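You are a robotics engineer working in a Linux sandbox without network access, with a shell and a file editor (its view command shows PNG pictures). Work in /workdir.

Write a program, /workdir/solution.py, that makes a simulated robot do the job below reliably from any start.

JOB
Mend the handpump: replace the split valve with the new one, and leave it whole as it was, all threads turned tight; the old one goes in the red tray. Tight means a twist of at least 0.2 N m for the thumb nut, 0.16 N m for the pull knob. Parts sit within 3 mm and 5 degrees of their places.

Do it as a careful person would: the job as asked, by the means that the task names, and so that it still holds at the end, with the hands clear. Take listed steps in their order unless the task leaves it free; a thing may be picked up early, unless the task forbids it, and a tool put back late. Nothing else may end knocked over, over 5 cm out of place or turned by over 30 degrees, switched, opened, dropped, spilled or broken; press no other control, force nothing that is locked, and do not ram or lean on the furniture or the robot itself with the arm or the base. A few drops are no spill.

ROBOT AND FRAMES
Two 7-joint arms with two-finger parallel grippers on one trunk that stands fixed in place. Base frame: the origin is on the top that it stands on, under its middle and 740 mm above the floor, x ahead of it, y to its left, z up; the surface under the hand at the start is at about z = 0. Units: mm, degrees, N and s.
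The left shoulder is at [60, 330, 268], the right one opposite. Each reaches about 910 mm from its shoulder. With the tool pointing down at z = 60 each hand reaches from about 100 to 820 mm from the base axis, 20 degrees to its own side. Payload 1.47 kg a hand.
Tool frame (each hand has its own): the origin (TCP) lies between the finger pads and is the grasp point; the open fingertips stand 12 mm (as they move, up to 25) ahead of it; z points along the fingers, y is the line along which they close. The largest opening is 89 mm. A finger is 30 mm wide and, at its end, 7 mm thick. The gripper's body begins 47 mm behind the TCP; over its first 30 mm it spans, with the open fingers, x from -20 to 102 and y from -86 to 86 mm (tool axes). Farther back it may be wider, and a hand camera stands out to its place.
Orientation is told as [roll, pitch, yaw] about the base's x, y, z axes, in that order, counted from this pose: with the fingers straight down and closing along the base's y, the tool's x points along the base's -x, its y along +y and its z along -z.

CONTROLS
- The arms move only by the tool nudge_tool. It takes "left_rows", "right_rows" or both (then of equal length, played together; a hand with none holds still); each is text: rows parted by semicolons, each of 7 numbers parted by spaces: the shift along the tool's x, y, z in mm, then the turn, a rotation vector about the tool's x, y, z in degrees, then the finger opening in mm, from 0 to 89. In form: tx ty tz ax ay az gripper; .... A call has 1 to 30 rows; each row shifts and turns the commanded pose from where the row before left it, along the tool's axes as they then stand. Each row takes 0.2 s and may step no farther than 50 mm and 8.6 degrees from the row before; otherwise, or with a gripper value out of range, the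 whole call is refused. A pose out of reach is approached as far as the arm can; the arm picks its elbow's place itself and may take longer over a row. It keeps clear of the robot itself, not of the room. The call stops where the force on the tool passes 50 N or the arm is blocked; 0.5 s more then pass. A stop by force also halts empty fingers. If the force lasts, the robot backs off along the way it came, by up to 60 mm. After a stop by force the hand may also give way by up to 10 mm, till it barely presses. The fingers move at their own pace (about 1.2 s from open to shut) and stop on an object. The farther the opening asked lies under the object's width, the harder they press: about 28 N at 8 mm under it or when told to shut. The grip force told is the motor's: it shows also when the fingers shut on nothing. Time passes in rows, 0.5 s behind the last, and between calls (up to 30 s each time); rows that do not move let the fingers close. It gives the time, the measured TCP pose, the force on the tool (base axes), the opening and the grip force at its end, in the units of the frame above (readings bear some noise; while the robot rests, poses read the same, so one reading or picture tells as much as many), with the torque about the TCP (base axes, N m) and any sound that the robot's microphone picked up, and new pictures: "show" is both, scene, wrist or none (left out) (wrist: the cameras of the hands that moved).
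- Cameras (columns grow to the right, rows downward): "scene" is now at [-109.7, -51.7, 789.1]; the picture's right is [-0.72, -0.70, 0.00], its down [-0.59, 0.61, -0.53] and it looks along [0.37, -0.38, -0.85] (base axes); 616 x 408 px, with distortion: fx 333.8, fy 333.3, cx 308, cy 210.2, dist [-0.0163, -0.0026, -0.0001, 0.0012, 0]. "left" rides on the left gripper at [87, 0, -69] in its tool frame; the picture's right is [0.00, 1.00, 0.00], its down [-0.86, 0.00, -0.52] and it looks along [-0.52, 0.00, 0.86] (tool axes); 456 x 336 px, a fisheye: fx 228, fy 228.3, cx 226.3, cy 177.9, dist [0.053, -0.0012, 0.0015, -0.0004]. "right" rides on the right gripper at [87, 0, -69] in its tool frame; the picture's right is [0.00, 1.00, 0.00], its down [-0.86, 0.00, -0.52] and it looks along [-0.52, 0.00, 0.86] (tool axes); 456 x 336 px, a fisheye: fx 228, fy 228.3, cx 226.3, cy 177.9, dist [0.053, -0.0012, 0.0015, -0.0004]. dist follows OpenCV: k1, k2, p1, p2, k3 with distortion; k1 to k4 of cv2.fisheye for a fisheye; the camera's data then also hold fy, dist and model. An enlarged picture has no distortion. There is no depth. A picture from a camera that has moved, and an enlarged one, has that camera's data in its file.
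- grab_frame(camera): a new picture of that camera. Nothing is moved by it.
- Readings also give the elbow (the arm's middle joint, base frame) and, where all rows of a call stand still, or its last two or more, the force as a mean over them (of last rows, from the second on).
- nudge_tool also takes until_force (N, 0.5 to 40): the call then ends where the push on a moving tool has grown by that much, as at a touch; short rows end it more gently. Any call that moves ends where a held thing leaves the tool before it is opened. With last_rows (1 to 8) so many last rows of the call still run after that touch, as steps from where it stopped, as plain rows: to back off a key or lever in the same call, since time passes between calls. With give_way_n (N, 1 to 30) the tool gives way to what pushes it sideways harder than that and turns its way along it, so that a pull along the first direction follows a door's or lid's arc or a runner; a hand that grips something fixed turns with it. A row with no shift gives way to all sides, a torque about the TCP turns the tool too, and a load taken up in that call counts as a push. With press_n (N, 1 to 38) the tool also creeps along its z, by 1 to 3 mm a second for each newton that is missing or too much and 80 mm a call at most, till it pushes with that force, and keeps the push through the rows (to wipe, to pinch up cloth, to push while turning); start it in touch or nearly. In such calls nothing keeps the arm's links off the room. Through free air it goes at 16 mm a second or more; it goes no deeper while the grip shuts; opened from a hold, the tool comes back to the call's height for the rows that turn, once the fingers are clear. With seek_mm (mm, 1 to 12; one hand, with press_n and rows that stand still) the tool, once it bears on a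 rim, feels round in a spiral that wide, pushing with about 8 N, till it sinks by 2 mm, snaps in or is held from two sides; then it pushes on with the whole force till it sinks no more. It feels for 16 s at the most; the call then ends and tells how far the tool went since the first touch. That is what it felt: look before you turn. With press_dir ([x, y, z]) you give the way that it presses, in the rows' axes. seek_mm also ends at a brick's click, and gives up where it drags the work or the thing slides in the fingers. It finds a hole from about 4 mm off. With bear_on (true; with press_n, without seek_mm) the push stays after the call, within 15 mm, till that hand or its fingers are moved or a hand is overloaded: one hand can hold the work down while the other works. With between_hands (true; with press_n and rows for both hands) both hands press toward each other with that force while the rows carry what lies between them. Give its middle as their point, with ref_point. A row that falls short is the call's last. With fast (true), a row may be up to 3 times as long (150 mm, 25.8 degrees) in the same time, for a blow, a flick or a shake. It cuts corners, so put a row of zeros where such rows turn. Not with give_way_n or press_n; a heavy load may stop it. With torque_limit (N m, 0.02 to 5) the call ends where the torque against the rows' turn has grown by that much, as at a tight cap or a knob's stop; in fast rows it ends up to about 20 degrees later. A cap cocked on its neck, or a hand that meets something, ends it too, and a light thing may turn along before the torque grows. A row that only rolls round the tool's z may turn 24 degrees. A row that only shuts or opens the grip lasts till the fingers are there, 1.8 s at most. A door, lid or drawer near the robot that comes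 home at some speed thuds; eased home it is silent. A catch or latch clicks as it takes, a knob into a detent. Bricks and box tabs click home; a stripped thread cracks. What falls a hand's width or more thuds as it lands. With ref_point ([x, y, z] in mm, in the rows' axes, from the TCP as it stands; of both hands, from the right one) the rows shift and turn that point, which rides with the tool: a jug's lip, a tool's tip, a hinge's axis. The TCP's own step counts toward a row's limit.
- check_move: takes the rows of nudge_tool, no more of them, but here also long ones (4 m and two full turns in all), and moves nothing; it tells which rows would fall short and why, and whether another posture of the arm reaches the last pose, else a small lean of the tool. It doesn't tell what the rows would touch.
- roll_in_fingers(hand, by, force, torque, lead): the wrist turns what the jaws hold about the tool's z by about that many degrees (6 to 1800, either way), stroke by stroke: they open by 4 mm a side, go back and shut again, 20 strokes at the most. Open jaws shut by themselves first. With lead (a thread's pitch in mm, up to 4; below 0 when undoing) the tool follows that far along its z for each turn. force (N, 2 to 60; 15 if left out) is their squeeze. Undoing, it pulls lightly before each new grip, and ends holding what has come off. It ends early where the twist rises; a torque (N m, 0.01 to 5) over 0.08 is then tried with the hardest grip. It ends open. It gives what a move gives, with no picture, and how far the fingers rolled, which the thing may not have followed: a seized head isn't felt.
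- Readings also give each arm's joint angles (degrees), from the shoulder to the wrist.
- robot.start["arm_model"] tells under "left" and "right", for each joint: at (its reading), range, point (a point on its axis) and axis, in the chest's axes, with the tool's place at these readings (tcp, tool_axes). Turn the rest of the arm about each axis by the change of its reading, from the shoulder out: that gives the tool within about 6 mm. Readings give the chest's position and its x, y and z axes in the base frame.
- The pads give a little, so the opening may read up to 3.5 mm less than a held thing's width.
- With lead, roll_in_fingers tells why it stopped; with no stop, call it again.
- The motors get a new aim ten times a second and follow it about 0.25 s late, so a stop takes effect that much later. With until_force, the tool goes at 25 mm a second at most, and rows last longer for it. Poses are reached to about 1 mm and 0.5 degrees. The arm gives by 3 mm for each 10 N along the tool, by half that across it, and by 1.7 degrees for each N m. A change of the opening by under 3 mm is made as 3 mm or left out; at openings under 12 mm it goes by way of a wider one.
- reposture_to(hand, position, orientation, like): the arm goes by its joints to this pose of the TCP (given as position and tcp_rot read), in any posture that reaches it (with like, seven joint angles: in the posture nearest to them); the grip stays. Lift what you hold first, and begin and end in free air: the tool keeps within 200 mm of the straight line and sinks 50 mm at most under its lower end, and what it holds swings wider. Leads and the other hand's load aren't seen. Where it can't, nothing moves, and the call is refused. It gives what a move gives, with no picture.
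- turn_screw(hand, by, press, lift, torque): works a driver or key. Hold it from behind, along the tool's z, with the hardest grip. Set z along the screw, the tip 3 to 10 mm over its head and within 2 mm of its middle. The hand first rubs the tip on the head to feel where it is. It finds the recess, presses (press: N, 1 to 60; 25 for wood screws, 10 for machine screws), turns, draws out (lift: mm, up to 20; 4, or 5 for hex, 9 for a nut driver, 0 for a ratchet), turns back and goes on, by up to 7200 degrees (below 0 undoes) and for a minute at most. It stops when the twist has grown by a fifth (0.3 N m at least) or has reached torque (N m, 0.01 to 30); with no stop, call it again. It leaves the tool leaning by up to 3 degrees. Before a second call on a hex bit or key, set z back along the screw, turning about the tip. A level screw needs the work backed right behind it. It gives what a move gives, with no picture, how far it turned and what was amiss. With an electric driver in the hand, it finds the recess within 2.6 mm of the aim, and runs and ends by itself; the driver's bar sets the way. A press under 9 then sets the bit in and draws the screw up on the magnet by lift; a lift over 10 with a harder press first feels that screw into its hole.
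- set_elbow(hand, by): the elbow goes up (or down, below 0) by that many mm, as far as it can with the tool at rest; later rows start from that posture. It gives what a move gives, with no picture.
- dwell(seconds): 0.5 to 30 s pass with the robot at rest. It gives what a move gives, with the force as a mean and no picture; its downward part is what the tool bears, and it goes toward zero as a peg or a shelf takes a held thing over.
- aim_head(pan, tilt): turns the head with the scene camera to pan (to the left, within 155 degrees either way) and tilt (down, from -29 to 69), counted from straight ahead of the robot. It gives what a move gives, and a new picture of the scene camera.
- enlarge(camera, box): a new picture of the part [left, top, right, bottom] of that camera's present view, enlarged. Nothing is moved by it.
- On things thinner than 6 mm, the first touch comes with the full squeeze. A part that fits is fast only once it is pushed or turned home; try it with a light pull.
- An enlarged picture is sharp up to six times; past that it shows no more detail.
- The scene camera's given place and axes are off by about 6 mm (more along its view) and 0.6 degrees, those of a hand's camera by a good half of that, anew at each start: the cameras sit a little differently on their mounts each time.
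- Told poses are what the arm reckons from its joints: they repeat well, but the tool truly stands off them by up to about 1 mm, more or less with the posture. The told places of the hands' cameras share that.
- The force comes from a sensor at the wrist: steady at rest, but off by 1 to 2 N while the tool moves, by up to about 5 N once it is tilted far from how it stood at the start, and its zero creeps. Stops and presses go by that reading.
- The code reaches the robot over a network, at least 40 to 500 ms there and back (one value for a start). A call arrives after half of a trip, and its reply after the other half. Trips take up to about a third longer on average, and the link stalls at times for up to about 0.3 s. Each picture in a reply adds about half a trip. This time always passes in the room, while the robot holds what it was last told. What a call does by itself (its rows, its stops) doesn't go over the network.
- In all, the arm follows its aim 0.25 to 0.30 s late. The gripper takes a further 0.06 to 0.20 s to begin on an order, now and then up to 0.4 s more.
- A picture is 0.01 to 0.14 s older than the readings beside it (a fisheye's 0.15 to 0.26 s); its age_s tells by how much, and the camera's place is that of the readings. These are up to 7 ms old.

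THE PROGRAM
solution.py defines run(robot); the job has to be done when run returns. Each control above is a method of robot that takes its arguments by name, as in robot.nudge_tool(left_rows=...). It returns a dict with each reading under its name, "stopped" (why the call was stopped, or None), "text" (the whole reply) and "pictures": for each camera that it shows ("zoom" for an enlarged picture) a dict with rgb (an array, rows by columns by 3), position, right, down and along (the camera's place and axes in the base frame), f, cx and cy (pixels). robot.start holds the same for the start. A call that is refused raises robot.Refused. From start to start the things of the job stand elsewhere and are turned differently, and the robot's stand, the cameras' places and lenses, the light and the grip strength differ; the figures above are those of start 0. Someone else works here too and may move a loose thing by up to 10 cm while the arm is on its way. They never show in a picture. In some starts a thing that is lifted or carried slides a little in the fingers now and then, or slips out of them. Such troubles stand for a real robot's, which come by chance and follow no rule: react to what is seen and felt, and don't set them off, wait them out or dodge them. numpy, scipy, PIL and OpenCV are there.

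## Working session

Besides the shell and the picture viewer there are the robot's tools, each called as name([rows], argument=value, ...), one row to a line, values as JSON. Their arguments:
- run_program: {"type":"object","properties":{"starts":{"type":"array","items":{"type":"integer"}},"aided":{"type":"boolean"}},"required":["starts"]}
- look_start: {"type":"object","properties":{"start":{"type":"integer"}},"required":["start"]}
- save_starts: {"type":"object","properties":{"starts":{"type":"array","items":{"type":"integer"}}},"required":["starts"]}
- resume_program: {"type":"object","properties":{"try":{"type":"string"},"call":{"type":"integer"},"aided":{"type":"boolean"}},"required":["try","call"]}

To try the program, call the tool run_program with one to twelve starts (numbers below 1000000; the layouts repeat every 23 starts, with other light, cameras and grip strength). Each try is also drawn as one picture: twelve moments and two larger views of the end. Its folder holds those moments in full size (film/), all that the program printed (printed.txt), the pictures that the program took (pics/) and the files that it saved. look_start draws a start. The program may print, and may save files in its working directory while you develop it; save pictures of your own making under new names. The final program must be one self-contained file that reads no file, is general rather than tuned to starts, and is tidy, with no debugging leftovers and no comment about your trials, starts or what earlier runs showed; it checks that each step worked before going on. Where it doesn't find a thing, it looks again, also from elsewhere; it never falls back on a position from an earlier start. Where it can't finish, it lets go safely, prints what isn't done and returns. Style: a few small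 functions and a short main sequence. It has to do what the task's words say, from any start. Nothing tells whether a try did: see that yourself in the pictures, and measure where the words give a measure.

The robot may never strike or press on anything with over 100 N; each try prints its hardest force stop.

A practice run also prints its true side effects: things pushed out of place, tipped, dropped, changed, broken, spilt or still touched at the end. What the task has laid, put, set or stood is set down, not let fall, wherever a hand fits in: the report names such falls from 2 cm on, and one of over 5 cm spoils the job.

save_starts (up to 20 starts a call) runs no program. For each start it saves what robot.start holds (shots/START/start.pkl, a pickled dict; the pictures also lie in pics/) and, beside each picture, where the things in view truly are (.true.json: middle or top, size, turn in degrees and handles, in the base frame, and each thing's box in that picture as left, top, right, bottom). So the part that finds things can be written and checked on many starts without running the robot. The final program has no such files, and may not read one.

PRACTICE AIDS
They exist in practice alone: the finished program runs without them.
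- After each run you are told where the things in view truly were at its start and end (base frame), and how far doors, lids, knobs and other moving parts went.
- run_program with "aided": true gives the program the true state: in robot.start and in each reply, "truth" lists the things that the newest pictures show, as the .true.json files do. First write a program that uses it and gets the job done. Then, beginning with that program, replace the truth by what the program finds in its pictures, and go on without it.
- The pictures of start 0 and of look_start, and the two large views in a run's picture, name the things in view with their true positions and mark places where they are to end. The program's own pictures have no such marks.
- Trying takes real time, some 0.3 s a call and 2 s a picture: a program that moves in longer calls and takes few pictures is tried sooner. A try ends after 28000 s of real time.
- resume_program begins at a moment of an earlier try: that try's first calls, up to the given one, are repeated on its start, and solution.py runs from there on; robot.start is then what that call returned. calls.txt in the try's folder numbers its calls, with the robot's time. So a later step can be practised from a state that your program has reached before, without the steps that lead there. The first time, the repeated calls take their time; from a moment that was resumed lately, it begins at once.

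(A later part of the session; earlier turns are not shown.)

```bash
cd /workdir; wc -l src/*.py; cat src/a_motion.py
```

```text
  184 src/a_motion.py
  181 src/b_camera.py
   83 src/c_bench.py
  411 src/d_job.py
  859 total
"""Mend the handpump: open it, swap the split valve for the new one, close it and tighten its threads."""
from dataclasses import dataclass

import cv2
import numpy as np
from scipy import ndimage, optimize, signal
from scipy.spatial.transform import Rotation

# The pump, in mm. Its two tie rods lie on a line through its axis; heights are above the table.
ROD_SPAN, ROD_TOP, PITCH = 52, 166, 1.25
THREAD_START, NUT_HOME = 154.5, 147
HEAD_RISE, PLATE_TOP = 46.5, 57.5
NUT_TWIST, KNOB_TWIST, SWEEP = 0.3, 0.24, 40

# Colours as (redness, blueness, brightness) relative to the table's wood, each with its leeway.
GREEN = (-0.63, 0.15, -0.3), (0.15, 0.25, 0.7)
RED = (0.6, 0.2, -0.1), (0.2, 0.2, 0.6)
TAN = (0, -0.2, 0.38), (0.12, 0.12, 0.25)

# The hand as discs: offset toward its camera, along its jaws and toward the arm's base; radius; height over the TCP.
HAND = [(0, 0, 0, 34, -26), (0, 55, 0, 26, 20), (0, -55, 0, 26, 20), (0, 0, 0, 60, 42), (92, 0, 0, 20, 47),
        (-45, 0, 0, 30, 80), (0, 0, 76, 55, 185), (0, 0, 160, 55, 210)]
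GIVE = np.array([0.15, 0.15, 0.3])  # mm by which the arm gives for each newton
XS, YS, TALL = np.arange(-300, 750, 4.0), np.arange(-800, 800, 4.0), 280


class Trouble(Exception):
    """A step did not work."""


def require(condition, complaint):
    if not condition:
        raise Trouble(complaint)


def wrap(angle):
    return (angle + 180) % 360 - 180


def heading(angle):
    return np.stack([np.cos(np.radians(angle)), np.sin(np.radians(angle))], -1)


def bearing(vector):
    return np.degrees(np.arctan2(vector[..., 1], vector[..., 0]))


def apart(a, b):
    return np.linalg.norm(np.asarray(a)[..., :2] - np.asarray(b)[..., :2], axis=-1)


def at_height(pose, z):
    return np.r_[pose[:2], z, pose[3]]


def tool_axes(roll, pitch, yaw):
    return Rotation.from_euler("xyz", [roll, pitch, yaw], degrees=True).as_matrix() @ np.diag([-1.0, 1.0, -1.0])


def eased(steps):
    """Fractions of a way of so many steps, with shorter ones at both ends."""
    count = int(np.ceil(steps))
    if count < 2:
        return np.ones(1)
    pace = np.r_[0.35, 0.7, np.ones(count - 2), 0.7, 0.35]
    return np.cumsum(pace) / pace.sum()


# ---------------------------------------------------------------- moving

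class Arm:
    """One arm with its tool pointing down. A pose is (x, y, z, yaw)."""

    def __init__(self, robot, side):
        self.robot, self.side = robot, side
        model = robot.start["arm_model"][side]
        self.base, self.roll_sense = np.array(model["point"][0][:2]), np.sign(model["axis"][6][2])
        self.note(robot.start)
        self.aim, self.aim_lean, self.grip = self.pose.copy(), self.lean.copy(), 89

    def note(self, reply):
        def read(name):
            return np.array(reply[f"{self.side}_{name}"], float)
        self.pose = np.r_[read("position"), read("tcp_rot")[2]]
        self.lean = read("tcp_rot")[:2]
        self.force = np.array(reply.get(f"{self.side}_mean force", read("contact_force")), float)
        self.twist, self.width, self.joints = read("ft_torque")[2], float(read("width")), read("joint angles")
        return reply

    def wrist_angle(self, pose):
        """0 where the hand's camera faces away from the arm's base."""
        return wrap(pose[..., 3] - bearing(pose[..., :2] - self.base) - 180)

    def facing(self, xy, z, wrist):
        return np.r_[xy[:2], z, bearing(xy[:2] - self.base) + 180 + wrist]

    def rows(self, poses, grips):
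        """The rows that lead the commanded pose through these poses, as a call's argument."""
        rows, place, axes = [], self.aim[:3], tool_axes(*self.aim_lean, self.aim[3])
        for pose, grip in zip(poses, grips):
            goal = tool_axes(0, 0, pose[3])
            turn = Rotation.from_matrix(axes.T @ goal).as_rotvec(degrees=True)
            rows.append(" ".join(f"{v:.3f}" for v in (*axes.T @ (pose[:3] - place), *turn, grip)))
            place, axes = pose[:3], goal
        return {f"{self.side}_rows": "; ".join(rows)}

    def play(self, poses, grips=None, **options):
        """Run through the poses; tells whether a touch or twist asked for in the options ended it."""
        poses = np.array(poses, float)
        grips = np.broadcast_to(self.grip if grips is None else grips, len(poses))
        for i in range(0, len(poses), 30):
            part = poses[i:i + 30]
            reply = self.note(self.robot.nudge_tool(**self.rows(part, grips[i:i + 30]), **options))
            self.aim, self.aim_lean, self.grip = part[-1].copy(), np.zeros(2), grips[i:i + 30][-1]
            if reply["stopped"] or "out of reach" in reply["text"]:
                self.aim, self.aim_lean = self.pose.copy(), self.lean.copy()
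                require(options and reply["stopped"], f"the arm was stopped: {reply['stopped'] or 'out of reach'}")
                return True
        return False

    def line(self, goal, step):
        """Poses along a straight line, which starts and ends gently."""
        change = np.r_[goal[:3] - self.aim[:3], wrap(goal[3] - self.aim[3])]
        return self.aim + np.outer(eased(max(np.linalg.norm(change[:3]) / step, abs(change[3]) / 8)), change)

    def arc(self, stops, step):
        """Poses that lead round the arm's base through the stops, the wrist staying within its range."""
        polar = np.array([[apart(pose, self.base), bearing(pose[:2] - self.base), pose[2], self.wrist_angle(pose)]
                          for pose in (self.aim, *stops)])
        roll = self.joints[6] * self.roll_sense
        polar[0, 3] = roll + wrap(polar[0, 3] - roll)
        legs = []
        for start, change in zip(polar, np.diff(polar, axis=0)):
            length = np.linalg.norm([change[0], np.radians(change[1]) * (start[0] + max(change[0], 0)), change[2]])
            legs.append(start + np.outer(eased(max(length / step, abs(change[1] + change[3]) / 8)), change))
        radius, angle, z, wrist = np.vstack(legs).T
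        return np.c_[self.base + radius[:, None] * heading(angle), z, angle + 180 + wrist]

    def fly(self, poses):
        """Run through free air, where the readings tell how far the commanded pose has drifted."""
        self.play(poses)
        self.aim[:3] += 0.5 * (self.pose[:3] - self.aim[:3])
        self.aim[3] += 0.5 * wrap(self.pose[3] - self.aim[3])
        self.aim_lean = 0.5 * self.lean

    def swing_out(self, radius, angle):
        self.fly(self.arc([self.facing(self.base + radius * heading(angle), 430, 0)], 45))

    def level(self, z, step=30):
        self.fly(self.line(at_height(self.aim, z), step))

    def centre(self, goal):
        for _ in range(4):
            self.fly(self.line(goal, 15))
            if apart(self.pose, goal) < 0.35:
                break

    def feel(self, goal, force, step=1.5):
        """Go straight toward the goal; tells whether something stopped the tool, twice in the same place."""
        touch = np.inf
        while self.play(self.line(goal, step), until_force=force):
            if np.linalg.norm(self.pose[:3] - touch) < 0.6:
                return True
            touch = self.pose[:3]
        return False

    def seek(self):
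        """Feel round for the hole that the held thing has missed."""
        if not self.play([self.aim] * 3, press_n=8, seek_mm=4):
            self.aim, self.aim_lean = self.pose.copy(), self.lean.copy()

    def jaws(self, opening):
        self.play([self.aim] * 2, [self.grip, opening])

    def bears(self):
        """The steady downward pull on the tool."""
        self.play([self.aim] * 3)
        return -self.force[2]

    def raise_elbow(self):
        self.note(self.robot.set_elbow(hand=self.side, by=200))

    def reaches(self, poses):
        return "every row is in reach" in self.robot.check_move(**self.rows(poses, [self.grip] * len(poses)))["text"]
```

```bash
cd /workdir; cat src/b_camera.py; cat src/c_bench.py
```

```text
# ---------------------------------------------------------------- pictures

def project(view, points):
    """Pixel (column, row) of points in the base frame; far outside the picture for points behind the camera."""
    x, y, z = np.moveaxis((points - view["position"]) @ np.array([view["right"], view["down"], view["along"]]).T, -1, 0)
    k = view.get("dist", np.zeros(5))
    if view.get("model") == "fisheye":
        radius = np.hypot(x, y) + 1e-9
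        angle = np.arctan2(radius, z)
        scale = angle * np.polyval([k[3], k[2], k[1], k[0], 1], np.minimum(angle, 1.4) ** 2) / radius
        u, v = x * scale, y * scale
    else:
        u, v = x / np.maximum(z, 1e-3), y / np.maximum(z, 1e-3)
        square = np.minimum(u * u + v * v, 2)
        scale = np.polyval([k[4], k[1], k[0], 1], square)
        u, v = (u * scale + 2 * k[2] * u * v + k[3] * (square + 2 * u * u),
                v * scale + 2 * k[3] * u * v + k[2] * (square + 2 * v * v))
    return np.stack([view["cx"] + view["f"] * u, view["cy"] + view.get("fy", view["f"]) * v], -1)


def tinted(picture):
    """The picture with its colours as (redness, blueness, brightness) relative to the table's wood."""
    view = dict(picture, position=np.array(picture["position"], float))
    red, green, blue = np.moveaxis(np.log(picture["rgb"].astype(np.float32) + 4), -1, 0)
    tint = np.dstack([red - green, blue - green, (red + green + blue) / 3])
    pixels = tint[::2, ::2].reshape(-1, 3)
    ahead = sample(view, tint, plane(np.arange(-20, 260, 5.0), np.arange(-220, 220, 5.0), 0)).reshape(-1, 3)
    warm = ahead[(ahead[:, 0] > 0.18) & (ahead[:, 0] < 0.75) & (ahead[:, 1] < -0.15)]
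    wood = np.median(warm, 0) if len(warm) > 1000 else np.float32([0.35, -0.4, np.median(pixels[:, 2])])
    for reach in (0.12, 0.09, 0.07):
        near = np.hypot(*(pixels[:, :2] - wood[:2]).T) < reach
        if near.mean() > 0.01:
            wood = np.median(pixels[near], 0)
    view["tint"] = tint - wood
    return view


def sample(view, image, points):
    """The image's values at points of the base frame, given as an array of rows and columns; NaN outside it."""
    where = project(view, points).astype(np.float32)
    return cv2.remap(image, where, None, cv2.INTER_LINEAR, borderMode=cv2.BORDER_CONSTANT, borderValue=(np.nan,) * 3)


def plane(xs, ys, z):
    return np.stack(np.broadcast_arrays(xs[:, None], ys[None, :], z), -1)


def bare_wood(view):
    """1 where the picture shows the bare table top."""
    red, blue, bright = np.moveaxis(cv2.GaussianBlur(view["tint"], (0, 0), 0.8), -1, 0)
    wood = (abs(red + 0.02) < 0.13) & (blue > -0.13) & (blue < 0.2) & (bright > -0.8) & (bright < 0.42)
    return ndimage.binary_opening(ndimage.binary_closing(wood), iterations=2).astype(np.float32)


def fused(views, xs, ys, z=5):
    """The colours of a level plane by the vote of the views. Grey, as of the robot in the way, has no vote."""
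    colours = np.array([sample(view, view["tint"], plane(xs, ys, z)) for view in views])
    colours[(colours[..., 0] < -0.15) & (colours[..., 0] > -0.48) & (colours[..., 1] > 0.15)] = np.nan
    colours[:, np.isfinite(colours[..., 0]).sum(0) < min(2, len(views))] = (-0.35, 0.4, 0)
    return np.nanmedian(colours, 0)


def likeness(colours, colour):
    """0 to 1: how near the colours are to this one, given with its leeway."""
    middle, leeway = np.array(colour)
    return np.exp(-0.5 * (((colours - middle) / leeway) ** 2).sum(-1))


def peak(scores, xs, ys):
    """The place of the highest score, between the cells, and that score."""
    i, j = np.unravel_index(np.argmax(scores), scores.shape)
    place = []
    for line, k, axis in ((scores[:, j], i, xs), (scores[i], j, ys)):
        before, top, after = line[np.clip([k - 1, k, k + 1], 0, len(line) - 1)]
        place.append(axis[k] + (axis[1] - axis[0]) * 0.5 * (after - before) / (2 * top - before - after + 1e-9))
    return np.array(place), scores[i, j]


def find_patch(image, xs, ys, size, turns):
    """The rectangle (or, with one size, disc) that stands out most in the image: place, turn, contrast."""
    reach = np.arange(-int(size[0] * 0.7 / (xs[1] - xs[0])) - 4, int(size[0] * 0.7 / (xs[1] - xs[0])) + 5) * (xs[1] - xs[0])
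    offsets, best = plane(reach, reach, 0)[..., :2], (None, 0, -1)
    for turn in turns:
        if len(size) == 1:
            beyond = np.linalg.norm(offsets, axis=-1) - size[0] / 2
        else:
            beyond = np.maximum(abs(offsets @ heading(turn)) - size[0] / 2, abs(offsets @ heading(turn + 90)) - size[1] / 2)
        inside, around = np.clip(0.5 - beyond / 5, 0, 1), np.clip(2 - abs(beyond - 10) / 5, 0, 1)
        kernel = inside / inside.sum() - around / around.sum()
        place, score = peak(cv2.filter2D(image.astype(np.float32), -1, kernel, borderType=cv2.BORDER_CONSTANT), xs, ys)
        if score > best[2]:
            best = place, turn, score
    return best


def find_rings(view, guess, rings, reach, cell, taken=()):
    """Where level circles (radius, height) on one axis best fit the edges in the view, and how well (0 to 1)."""
    steps, total = int(reach / cell), 0
    for radius, z in rings:
        rim = int(radius / cell) + 3
        span = np.arange(-steps - rim, steps + rim + 1) * cell
        patch = sample(view, view["tint"], plane(guess[0] + span, guess[1] + span, z))
        along_x, along_y = np.nan_to_num(np.gradient(cv2.GaussianBlur(patch * (1.5, 1.5, 1), (0, 0), 1), axis=(0, 1)))
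        edges = ((along_x + 1j * along_y) ** 2).sum(-1) / ((along_x ** 2 + along_y ** 2).sum(-1) + 0.04 ** 2)
        offset = np.add.outer(np.arange(-rim, rim + 1), 1j * np.arange(-rim, rim + 1))
        ring = np.exp(-0.5 * ((abs(offset) - radius / cell) / 0.8) ** 2)
        total += signal.fftconvolve(edges, ring * np.exp(-2j * np.angle(offset)) / ring.sum(), "valid").real
    xs, ys = np.add.outer(guess[:2], np.arange(-steps, steps + 1) * cell)
    for place in taken:
        total[apart(plane(xs, ys, 0), place) < 20] = 0
    return peak(total / len(rings), xs, ys)


def remounted(view, mount, bias=0):
    """The view with its camera shifted and turned, in its own axes, by the six numbers of the mount."""
    axes = np.array([view["right"], view["down"], view["along"]])
    right, down, along = Rotation.from_rotvec(mount[3:], degrees=True).as_matrix() @ axes
    return dict(view, position=view["position"] + mount[:3] @ axes + bias, right=right, down=down, along=along)


def on_pump(pump, along, across=0):
    """A place given along the line of the pump's tie rods and across it; the pump is (x, y, yaw)."""
    return pump[:2] + along * heading(pump[2]) + across * heading(pump[2] + 90)


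def fit_pump(views, pump):
    """The pump's place and the hand camera's mount, from its nuts and foot bolts seen from several sides."""
    nuts = [(along, 0, [(12.8, 163.6), (4.4, 164.2)]) for along in (-ROD_SPAN, ROD_SPAN)]
    bolts = [(along, across, [(5.3, 13.6)]) for along in (-69, 69) for across in (-31, 31)]
    fit = np.r_[pump, np.zeros(6)]

    def misfit(guess):
        errors = [(project(remounted(view, guess[3:]), np.r_[on_pump(guess, along, across), z]) - pixel)
                  * (view["position"][2] - z) / view["f"] for view, along, across, z, pixel in seen]
        return np.r_[np.ravel(errors) / 0.4, guess[3:6] / 4, guess[6:] / 0.4]

    for marks, reach in ((nuts, 18), (nuts + bolts, 6), (nuts + bolts, 2.5)):
        seen = []
        for view in views:
            true_view = remounted(view, fit[3:])
            for along, across, rings in marks:
                place, score = find_rings(true_view, on_pump(fit, along, across), rings, reach, 0.4)
                if score > 0.5:
                    seen.append((view, along, across, rings[0][1], project(true_view, np.r_[place, rings[0][1]])))
        fit = optimize.least_squares(misfit, fit, loss="soft_l1").x
    require((abs(misfit(fit)[:-6]).reshape(-1, 2).max(1) < 3).sum() >= 7, "the pump's nuts and bolts are not seen")
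    return fit[:3], fit[3:]


def spout_side(views, pump):
    """The pump's yaw, counted so that its spout points a quarter turn clockwise from it."""
    green = []
    for side in (-1, 1):
        spout = np.array([[np.r_[on_pump(pump, along, side * across), 118] for across in range(48, 70, 3)]
                          for along in (-3, 0, 3)])
        seen = [likeness(sample(view, view["tint"], spout), GREEN).mean() for view in views]
        green.append(np.nansum(np.square(seen)))
    return pump[2] + 180 * np.argmax(green)


def valve_yaw(view, place):
    """A valve's yaw, told by the gap in the cut round its flap."""
    angles = np.arange(0, 360, 2)
    points = place[:2] + np.arange(15.5, 23, 0.25)[:, None, None] * heading(angles)
    bright = sample(view, view["tint"], np.dstack([points, np.full(points.shape[:2], place[2] + 4)]))[..., 2]
    cut = np.nan_to_num(np.median(bright, 0) - bright.min(0))
    gap = np.clip(1 - cut / (0.5 * np.median(cut) + 1e-6), 0, 1) > 0
    rough = angles[np.argmax(ndimage.uniform_filter1d(gap * 1.0, 45, mode="wrap"))]
    return bearing((gap * (abs(wrap(angles - rough)) < 60)) @ heading(angles)) - 90


def ear_holes(view, pose, yaw):
    """The middle (x, y) and the yaw of the guide plate that hangs under the tool, from the holes in its two ears."""
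    z = pose[2] + PLATE_TOP - 165
    found = [find_rings(view, on_pump(np.r_[pose[:2], yaw], along), [(5.25, z)], 9, 0.3) for along in (-ROD_SPAN, ROD_SPAN)]
    (first, second), scores = zip(*found)
    scale, camera = 2 * ROD_SPAN / apart(first, second), view["position"][:2]
    require(min(scores) > 0.4 and abs(scale - 1) < 0.05, "the holes in the guide plate are not seen")
    return camera + ((first + second) / 2 - camera) * scale, bearing(second - first)


# ---------------------------------------------------------------- the bench

@dataclass(eq=False)
class Thing:
    """Something on the table, as an upright cylinder; its place is the middle of its foot."""
    name: str
    radius: float
    height: float
    place: np.ndarray = None
    yaw: float = 0


@dataclass(eq=False)
class Part(Thing):
    rings: tuple = ()   # round edges to know it by: radius, height over its foot
    hold: float = 0     # the TCP's height over its foot in the grip
    width: float = 0    # where it is gripped
    gap: float = 0      # the opening to take it and let it go
    grips: tuple = ()   # the tool's yaws, from the pump's, at which the hand fits there
    likeness: float = 0.5
    seat: np.ndarray = None
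    untouched: bool = False

    def poses(self, places, yaws):
        """The tool's poses that hold the part at these places, with these yaws."""
        x, y, z = np.transpose(places)
        return np.stack(np.broadcast_arrays(x, y, z + self.hold, yaws), -1)


def new_parts():
    between_rods = (33, -33, 147, -147)
    nuts = [Part(f"{which} thumb nut", 13, 17, rings=((12.8, 16.6), (4.4, 16.6)), hold=31, width=24.5, gap=33, grips=(0, 180))
            for which in ("first", "second")]
    head = Part("head", 75, 177, rings=((20, 164), (18, 171), (16, 174)), hold=165, width=39.5, gap=60, grips=(90, -90), likeness=0.3)
    barrel = Part("barrel", 27, 68, rings=((26, 68), (23, 68)), hold=76, width=51.5, gap=68, grips=between_rods)
    valves = [Part(f"{which} valve", 26, 19, rings=((26, 4), (13, 8), (8, 19)), hold=35, width=16, gap=26, grips=between_rods)
              for which in ("split", "new")]
    return nuts, head, barrel, *valves


class Bench:
    """A map of the table top. What is neither bare wood nor a known thing counts as tall."""

    def __init__(self, views):
        self.cells, self.colours, self.things = plane(XS, YS, 0), fused(views, XS, YS), []
        votes = sum((sample(view, bare_wood(view), self.cells) > 0.5) * 1 for view in views)
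        wood = ndimage.binary_opening(votes >= 2, iterations=3)
        patches = ndimage.label(wood)[0]
        table = patches == np.argmax(np.bincount(patches[wood]))
        self.top = cv2.fillConvexPoly(table * np.uint8(0), cv2.convexHull(cv2.findNonZero(table * np.uint8(1))), 1) > 0
        self.bare = ndimage.binary_opening(table & (votes >= 3), iterations=3)
        self.to_edge = 4 * ndimage.distance_transform_edt(self.bare)

    def patches(self, colour, size, turns, count):
        """The likeliest places and turns of a thing of this colour and size, the best first."""
        image = likeness(self.colours, colour) * self.top * (4 * ndimage.distance_transform_edt(~self.bare) < size[-1] / 2 + 20)
        for _ in range(count):
            place, turn, contrast = find_patch(image, XS, YS, size, turns)
            image[apart(self.cells, place) < 0.7 * size[0]] = 0
            yield place, turn

    def mark_tall(self, known):
        unknown = self.top & ~self.bare
        for place, radius in known:
            unknown &= apart(self.cells, place) > radius
        self.to_tall = 4 * ndimage.distance_transform_edt(~ndimage.binary_opening(unknown, iterations=5))

    @staticmethod
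    def at(image, xy):
        return ndimage.map_coordinates(image, [(xy[..., 0] - XS[0]) / 4, (xy[..., 1] - YS[0]) / 4], order=0, mode="nearest")

    def room(self, poses, base, load=None, skip=()):
        """For each pose, the least gap that the hand and its load leave to what stands on the table."""
        discs = np.array(HAND + ([(0, 0, 0, load.radius, -load.hold)] if load else [])).T[..., None]
        directions = heading(poses[:, 3] + 180), heading(poses[:, 3] + 90), heading(bearing(base - poses[:, :2]))
        middle = poses[:, :2] + sum(offset[..., None] * direction for offset, direction in zip(discs, directions))
        radius, bottom = discs[3], poses[:, 2] + discs[4]
        gaps = [np.maximum(self.at(self.to_tall, middle) - radius, bottom - TALL)]
        gaps += [np.maximum(apart(middle, thing.place) - thing.radius - radius, bottom - thing.place[2] - thing.height)
                 for thing in self.things if thing is not load and thing not in skip]
        return np.min(gaps, (0, 1))
```

```bash
cd /workdir; cat src/d_job.py
```

```text
# ---------------------------------------------------------------- the job

class Job:
    def __init__(self, robot):
        self.robot, self.arms = robot, [Arm(robot, side) for side in ("left", "right")]
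        self.nuts, self.head, self.barrel, self.old_valve, self.new_valve = new_parts()
        self.pump, self.tray = Thing("pump", 60, ROD_TOP), Thing("tray", 70, 24)
        self.views, self.mount, self.bias, self.arm = [], np.zeros(6), np.zeros(3), None
        self.held, self.held_shift, self.held_turn = None, 0, 0

    # ---- getting about

    def route(self, goal, *beyond):
        """A level way to over the goal, as low as leaves room: straight round, or turning the hand out in front."""
        arm = self.arm
        front = [arm.facing(arm.base + (330, 0), arm.aim[2], arm.wrist_angle(pose)) for pose in (arm.aim, goal)]
        for stops in ([], front):
            way = np.vstack([arm.aim, arm.arc([*stops, at_height(goal, arm.aim[2])], 35)])
            for z in np.arange(max(arm.aim[2], goal[2]), 490, 10):
                way[:, 2] = z
                if self.bench.room(way, arm.base, self.held).min() > 14:
                    break
            if arm.reaches([*way[:-1:len(way) // 25 + 1], way[-1], goal, *beyond]):
                return way
        return None

    def travel(self, goal):
        """Go up as far as the way needs, across, and gently down to the pose."""
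        arm, way = self.arm, self.route(goal)
        require(way is not None, "the arm finds no way there")
        arm.fly([*arm.line(way[0], 30), *way[1:]])
        if abs(arm.joints[2]) > 25:
            arm.raise_elbow()
        require(way[0, 2] < goal[2] + 1 or not arm.feel(goal, 6, 10), "something is in the hand's way")

    def rate(self, poses, sweep=0, skip=None):
        """Poses are better the more room they leave and the less they wind the wrist."""
        if skip is None:
            skip = [thing for thing in self.bench.things if apart(thing.place, poses[0]) < thing.radius]
        wrist = abs(self.arm.wrist_angle(poses)) + sweep
        room = self.bench.room(poses, self.arm.base, self.held, skip)
        return np.minimum(room, 35) - 0.08 * wrist - 3 * np.maximum(wrist - 135, 0)

    def choose(self, poses, scores):
        """The best of the poses that the arm can reach from above."""
        for _ in range(40):
            pose = poses[np.argmax(scores)]
            if scores.max() > -np.inf and self.route(pose) is not None:
                return pose
            scores = np.where((apart(poses, pose) < 20) & (abs(wrap(poses[:, 3] - pose[3])) < 10), -np.inf, scores)
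        raise Trouble("the arm cannot reach the place")

    def hover(self, place, z, wrist=None):
        """Bring the camera over a place."""
        poses = np.array([self.arm.facing(place, z, angle) for angle in range(-120, 121, 20)])
        wish = 0 if wrist is None else abs(self.arm.wrist_angle(poses) - wrist)
        self.travel(self.choose(poses, self.rate(poses) - wish))

    # ---- looking

    def close_up(self, point, span):
        """An enlarged picture from the hand of what lies within the span round a point."""
        side = self.arm.side
        frame = self.robot.grab_frame(camera=side)["pictures"][side]
        pixels = project(frame, point + span * np.c_[heading(np.arange(0, 360, 45)), np.zeros(8)])
        box = np.clip(np.r_[pixels.min(0), pixels.max(0)], 0, frame["rgb"].shape[1::-1] * 2)
        zoom = self.robot.enlarge(camera=side, box=box.astype(int).tolist())["pictures"]["zoom"]
        return remounted(tinted(zoom), self.mount, self.bias)

    def look_round(self):
        """Pictures of the whole table, from other places on each call. The left arm's shoulder needs room to swing out."""
        radius = 420 - 3 * len(self.views)
        for arm, angles in zip(self.arms, ((-50, -20), (55, 20, -15, -50, -90))):
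            arm.level(max(arm.aim[2], 400))
            for angle in angles:
                arm.swing_out(radius, angle)
                if angle in (angles[0], angles[-1]):
                    arm.raise_elbow()
                self.views.append(tinted(self.robot.grab_frame(camera=arm.side)["pictures"][arm.side]))
        self.views += [tinted(self.robot.aim_head(pan=pan, tilt=64)["pictures"]["scene"]) for pan in (55, -55, 0)]

    def rest(self, arm):
        """Swing an arm out to its side, as far as its shoulder, which bulges to its right, stays clear."""
        angles = np.linspace(bearing(arm.pose[:2] - arm.base), 90 * np.sign(arm.base[1]), 12)
        clear = self.bench.at(self.bench.to_tall, arm.base + 100 * heading(angles - 90)) > 75
        arm.swing_out(360, angles[max(np.argmin(np.r_[clear, False]) - 1, 0)])
        arm.raise_elbow()

    def survey(self):
        """Map the table, pick the arm that has the most room, and measure the pump and the new valve with it."""
        self.look_round()
        bench = self.bench = Bench(self.views)
        valves = list(bench.patches(TAN, (52,), [0], 4))
        for thing, (place, yaw) in ((self.pump, next(bench.patches(GREEN, (165, 88), range(0, 180, 5), 1))),
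                                    (self.tray, next(bench.patches(RED, (120, 96), range(0, 180, 5), 1))),
                                    (self.new_valve, valves[0])):
            thing.place, thing.yaw = np.r_[place, 0], yaw
        bench.things = [self.pump, self.tray, self.new_valve]
        bench.mark_tall([(self.pump.place, 110), (self.tray.place, 90), (self.new_valve.place, 45), ((0, 0), 100),
                         *((arm.base, 100) for arm in self.arms)])
        self.idle = max(self.arms, key=lambda arm: min(apart(thing.place, arm.base) for thing in bench.things))
        self.arm, = (arm for arm in self.arms if arm is not self.idle)
        self.rest(self.idle)
        self.measure_pump()
        self.locate(self.new_valve, [np.r_[place, 0] for place, _ in valves[1:]])

    def measure_pump(self):
        self.mount, views = np.zeros(6), []
        for wrist in (-100, 0, 100):
            self.hover(self.pump.place, 270, wrist)
            views.append(self.close_up(self.pump.place + (0, 0, 160), 85))
        pump, self.mount = fit_pump(views, np.r_[self.pump.place[:2], self.pump.yaw])
        pump[2] = spout_side([remounted(view, self.mount) for view in views], pump)
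        self.set_seats(pump)
        for part in (*self.nuts, self.head, self.barrel, self.old_valve, self.new_valve):
            self.check_grips(part)
        for part in (*self.nuts, self.head, self.barrel, self.old_valve):
            part.place = np.r_[part.seat[:2], NUT_HOME if part in self.nuts else part.seat[2]]
            part.yaw, part.untouched = pump[2], True
            self.bench.things.append(part)

    def set_seats(self, pump):
        self.pump.place, self.pump.yaw = np.r_[pump[:2], 0], pump[2]
        for part, along, z in ((self.nuts[0], ROD_SPAN, THREAD_START), (self.nuts[1], -ROD_SPAN, THREAD_START),
                               (self.head, 0, 43), (self.barrel, 0, 28), (self.old_valve, 0, 24), (self.new_valve, 0, 24)):
            part.seat = np.r_[on_pump(pump, along), z]

    def trust_feel(self):
        """The fingers have felt where the rods stand; that corrects the pump's place and what the camera sees."""
        first, second = (nut.seat[:2] for nut in self.nuts)
        self.bias[:2] += (first + second) / 2 - self.pump.place[:2]
        self.set_seats(np.r_[(first + second) / 2, bearing(first - second)])

    def check_grips(self, part):
        """Keep those ways to hold the part in the pump that the arm reaches with room to spare, the best first."""
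        sweep = np.r_[0, 0, 0, SWEEP if part in self.nuts else 0]
        poses = part.poses(part.seat, self.pump.yaw + np.array(part.grips))
        scores = self.rate(poses, sweep[3])
        good = [i for i in np.argsort(-scores) if self.route(poses[i], poses[i] + sweep, poses[i] - sweep) is not None]
        require(good, f"the arm cannot reach the {part.name}")
        part.grips = [part.grips[i] for i in good if scores[i] > scores[good[0]] - 12]

    def guesses(self, part, others):
        """Where to look for a part: where it was, then where wider views from several sides show its like."""
        last, tried = part.place, [thing.place for thing in self.bench.things if isinstance(thing, Part) and thing is not part]
        yield last
        for wrist in (0, 100, -100):
            self.hover(last, 340, wrist)
            view = self.close_up(np.r_[last[:2], part.height], 170)
            place = np.r_[find_rings(view, last, part.rings, 150, 1.2, tried)[0], 0]
            tried.append(place)
            yield place
        yield from others

    def locate(self, part, others=()):
        """Look at a part from close by and note where it is."""
        for place in self.guesses(part, others):
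            if self.bench.at(self.bench.to_tall, place[None])[0] < 15:
                continue
            part.place = place
            self.hover(place, place[2] + part.hold + 70)
            view = self.close_up(place + (0, 0, part.rings[0][1]), part.rings[0][0] + 22)
            found, score = find_rings(view, place, [(radius, place[2] + z) for radius, z in part.rings], 12, 0.4)
            if score > part.likeness:
                part.place = np.r_[found, place[2]]
                if part is self.new_valve:
                    part.yaw = valve_yaw(view, part.place)
                return
        raise Trouble(f"the {part.name} is not seen")

    def locate_tray(self):
        for wrist, z in ((None, 260), (None, 260), (90, 380), (None, 260), (-90, 380), (None, 260)):
            self.hover(self.tray.place, z, wrist)
            view = remounted(tinted(self.robot.grab_frame(camera=self.arm.side)["pictures"][self.arm.side]), self.mount)
            xs, ys = np.add.outer(self.tray.place[:2], np.arange(-200, 200, 3.0))
            place, yaw, contrast = find_patch(likeness(fused([view], xs, ys, 20), RED), xs, ys, (120, 96), range(0, 180, 5))
            near = apart(place, self.tray.place) < 20
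            if contrast > 0.25:
                self.tray.place, self.tray.yaw = np.r_[place, 0], yaw
                if near:
                    return
        raise Trouble("the red tray is not seen")

    # ---- taking and leaving parts

    def grips_it(self, part):
        return abs(self.arm.width - part.width) < 3.5

    def take(self, part):
        arm = self.arm
        arm.jaws(part.gap + 12)
        if not part.untouched:
            self.locate(part)
        part.untouched, in_pump = False, apart(part.place, part.seat) < 8
        free = [] if in_pump else range(0, 360, 20)
        poses = part.poses(part.seat if in_pump and part not in self.nuts else part.place, np.r_[(self.pump.yaw if in_pump else part.yaw) + np.array(part.grips), free])
        pose = poses[0] if in_pump else self.choose(poses, self.rate(poses) - 25 * (np.arange(len(poses)) >= len(part.grips)))
        if in_pump:
            arm.jaws(part.gap)
        self.travel(pose + (0, 0, 30, 0))
        arm.centre(pose + (0, 0, 30, 0))
        require(not arm.feel(pose, 6, 4), f"the fingers hit something at the {part.name}")
        if in_pump and part in self.nuts:
            self.unscrew(part)
        else:
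            arm.jaws(part.width - 10)
        require(self.grips_it(part), f"the fingers missed the {part.name}")
        self.held, self.held_turn = part, arm.pose[3] - part.yaw
        self.held_shift = (pose[:2] - arm.pose[:2]) @ heading(arm.pose[3])
        if part is self.head:
            self.lift_head(in_pump)
        else:
            arm.level(arm.aim[2] + 15, 4)

    def lift_head(self, in_pump):
        """The head, the gasket and the guide plate come along on the plunger."""
        empty = self.arm.bears()
        self.arm.level(350 if in_pump else 185, 5)
        require(self.arm.bears() - empty > 4.5, "the head does not hang on the plunger")

    def let_go(self, z):
        part, arm = self.held, self.arm
        require(self.grips_it(part), f"the {part.name} has slipped out")
        part.place = np.r_[arm.pose[:2] + self.held_shift * heading(arm.pose[3]), z]
        part.yaw, self.held = arm.pose[3] - self.held_turn, None
        arm.jaws(part.gap)
        arm.level(z + part.height + 40, 15)

    def set_down(self, pose):
        self.travel(pose + (0, 0, 15, 0))
        require(self.arm.feel(pose - (0, 0, 5, 0), 4), f"the {self.held.name} does not touch down")
        self.let_go(pose[2] - self.held.hold)

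    def park(self, part):
        """Stand the held part on bare wood, out of the way of the work to come."""
        bench, arm = self.bench, self.arm
        spots = bench.cells[::3, ::3][bench.to_edge[::3, ::3] > part.radius + 20]
        clear = (abs(apart(spots, arm.base) - 410) < 195) & (apart(spots, self.idle.base) > 260) & (spots[:, 0] > 80)
        clear &= apart(spots, (0, 0)) > part.radius + 150
        for thing in (self.pump, self.tray, self.new_valve):
            clear &= (apart(spots, thing.place) > part.radius + (115 if part.height > 30 else 70)) | (thing is part)
        yaws = [arm.pose[3]] if part is self.head else range(0, 360, 30)
        poses = np.vstack([part.poses(spots[clear], yaw) for yaw in yaws])
        require(len(poses), f"there is no room for the {part.name}")
        wide = np.minimum(bench.at(bench.to_edge, poses) - part.radius, 60)
        pose = self.choose(poses, self.rate(poses, skip=()) + 0.2 * wide - 0.05 * apart(poses, arm.pose))
        bench.things.append(Thing("blocked spot", part.radius, 30, np.r_[pose[:2], -100]))
        self.set_down(pose)
        bench.things.pop()

    def discard(self, part):
        """Lay the held part in the tray, off its middle if that is easier to reach."""
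        self.locate_tray()
        tray = np.r_[self.tray.place[:2], self.tray.yaw]
        spots = np.array([np.r_[on_pump(tray, along, across), 4] for along in (0, -20, 20) for across in (0, -9, 9)])
        poses = np.vstack([part.poses(spots, yaw) for yaw in range(0, 360, 20)])
        cramped = np.maximum(190 - apart(poses, self.arm.base), 0) + np.maximum(250 - apart(poses, self.idle.base), 0)
        self.set_down(self.choose(poses, self.rate(poses) - 0.5 * apart(poses, tray) - 2 * cramped))

    # ---- putting the pump together

    def insert(self, part, force=8):
        """Lower the held part to its seat, feeling round for it if need be."""
        arm, grips = self.arm, np.array(part.grips)
        pose, = part.poses(part.seat, self.pump.yaw + grips[[np.argmin(abs(wrap(grips - self.held_turn)))]])
        pose[:2] -= self.held_shift * heading(pose[3])
        self.travel(pose + (0, 0, 20, 0))
        arm.centre(pose + (0, 0, 20, 0))
        arm.feel(pose - (0, 0, 5, 0), force)
        if arm.pose[2] > pose[2] + 3:
            arm.seek()
        require(abs(arm.pose[2] - pose[2]) < 3, f"the {part.name} does not go to its seat")
        self.let_go(part.seat[2])

    def fit_head(self, head):
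        """Hang the head over the rods by what its holes show, lower it home, and try the knob's thread."""
        arm = self.arm
        self.travel(np.r_[head.seat[:2], 345, self.pump.yaw + self.held_turn])
        for _ in range(4):
            view = self.close_up(arm.pose[:3] + (0, 0, PLATE_TOP - head.hold), 75)
            middle, yaw = ear_holes(view, arm.pose, arm.pose[3] - self.held_turn)
            self.held_turn = arm.pose[3] - yaw
            error = np.r_[head.seat[:2] - middle, 0, wrap(self.pump.yaw - yaw)]
            if np.linalg.norm(error) < 0.6:
                break
            arm.centre(arm.pose + error)
        line, weight, home = arm.pose.copy(), arm.bears(), head.seat[2] + head.hold
        for z in (310, 275):
            require(not arm.feel(at_height(line, z), 3) and arm.bears() > weight - 2, "the head catches on the rods")
        arm.feel(at_height(line, home + HEAD_RISE - 5), 4)
        require(arm.pose[2] < home + HEAD_RISE + 6, "the head does not sit on the barrel")
        arm.feel(at_height(line, home), 12)
        require(arm.pose[2] < home + 8, "the plunger does not go down")
        tight = self.wind(KNOB_TWIST, 60)
        arm.play([arm.aim + (0, 0, 0, 3)])
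        self.let_go(head.seat[2])
        require(tight, "the knob does not get tight")

    def stroke(self, nut, sense, pace=20, **options):
        """Let the nut go, go back, grip it and turn it: undoing with sense 1, under a light pull; else under a light push."""
        arm = self.arm
        start, = nut.poses(np.r_[nut.seat[:2], nut.place[2]], [self.pump.yaw + nut.grips[0] - sense * SWEEP])
        back = start + np.outer(np.linspace(1, 0, 5), (0, 0, 0, wrap(arm.aim[3] - start[3])))
        arm.play([arm.aim, arm.aim, *back, start], [arm.grip] + [nut.gap] * 6 + [nut.width - 10])
        self.feel_rod(nut)
        angles = sense * np.arange(pace, 2 * SWEEP + 1, pace)
        stopped = arm.play(start + (0, 0, 1.5 * sense, 0) + np.outer(angles, (0, 0, PITCH / 360, 1)), **options)
        self.feel_rod(nut)
        if not stopped:
            arm.aim[:3] += 0.3 * (arm.pose[:3] - GIVE * arm.force - arm.aim[:3])
        nut.place[2] = np.clip(nut.place[2] + PITCH * wrap(arm.pose[3] - start[3]) / 360, NUT_HOME, THREAD_START)
        return stopped

    def feel_rod(self, nut):
        """Jaws that are shut on a nut have its rod midway between them."""
        require(self.grips_it(nut), f"the fingers missed the {nut.name}")
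        across = heading(self.arm.pose[3] + 90)
        nut.seat[:2] += 0.3 * across * (across @ (self.arm.pose[:2] - nut.seat[:2]))
        nut.place[:2] = nut.seat[:2]

    def unscrew(self, nut):
        for _ in range(50):
            self.stroke(nut, 1)
            loose = nut.place[2] > THREAD_START - 1.5 and self.arm.force[2] > -2
            if loose and not self.arm.feel(self.arm.aim + (0, 0, 5, 0), 5, 1):
                return
        raise Trouble(f"the {nut.name} does not come off")

    def wind(self, twist, most):
        """Turn on clockwise in small steps; tells whether the twist rose to this much."""
        for _ in range(int(most / 2)):
            if self.arm.twist >= twist:
                break
            self.arm.play([self.arm.aim - (0, 0, 0, 2)] * 2)
        return self.arm.twist >= twist

    def start_nut(self, nut):
        self.insert(nut, 4)
        self.tighten(nut, 0.12)

    def tighten(self, nut, twist=NUT_TWIST):
        if apart(self.arm.pose, nut.seat) > 5:
            self.arm.jaws(nut.gap)
            self.travel(nut.poses(nut.place, [self.pump.yaw + nut.grips[0]])[0])
        for _ in range(50):
            if self.stroke(nut, -1, 20 if nut.place[2] > NUT_HOME + 0.7 else 4, torque_limit=0.8 * twist + 0.04) and self.wind(twist, 8):
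                self.arm.jaws(nut.gap)
                return
        raise Trouble(f"the {nut.name} does not get tight")

    # ---- steps and their upsets

    def shift(self, part, put):
        if self.held and put != self.park:
            self.park(self.held)
        if not self.held:
            self.take(part)
        put(part)

    def take_stock(self):
        """After an upset: a part that has left the fingers is to be looked for below them."""
        part, arm = self.held, self.arm
        if part and not self.grips_it(part):
            over_seat = apart(arm.pose, part.seat) < 8
            part.place, self.held = np.r_[arm.pose[:2], part.seat[2] * over_seat], None
        if arm and not self.held and arm.grip < arm.width + 2:
            arm.jaws(min(arm.width + 10, 89))
            arm.level(arm.aim[2] + 50, 10)

    def manage(self, name, step, *args):
        """Do a step, in up to four tries."""
        for _ in range(4):
            try:
                self.take_stock()
                step(*args)
                return True
            except (Trouble, self.robot.Refused) as trouble:
                print(f"{name}: {trouble}")
        return False

    def withdraw(self):
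        if self.held:
            self.park(self.held)
        if self.arm:
            self.travel(self.arm.facing(self.arm.pose, 430, 0))


def run(robot):
    job = Job(robot)
    first, second = job.nuts
    steps = [("find the pump, the new valve and the tray", job.survey),
             ("take off the first nut", job.shift, first, job.park),
             ("take off the second nut", job.shift, second, job.park),
             ("note where the rods were felt", job.trust_feel),
             ("lift off the head", job.shift, job.head, job.park),
             ("lift out the barrel", job.shift, job.barrel, job.park),
             ("put the split valve in the tray", job.shift, job.old_valve, job.discard),
             ("put in the new valve", job.shift, job.new_valve, job.insert),
             ("put back the barrel", job.shift, job.barrel, job.insert),
             ("put back the head", job.shift, job.head, job.fit_head),
             ("run down the second nut", job.shift, second, job.start_nut),
             ("run down the first nut", job.shift, first, job.start_nut),
             ("tighten the second nut", job.tighten, second),
             ("tighten the first nut", job.tighten, first),
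             ("try the second nut again", job.tighten, second)]
    while steps and job.manage(*steps[0]):
        steps.pop(0)
    job.manage("let go and clear the hand", job.withdraw)
    print("Not done: " + "; ".join(name for name, *_ in steps) if steps else "The pump is mended.")
```

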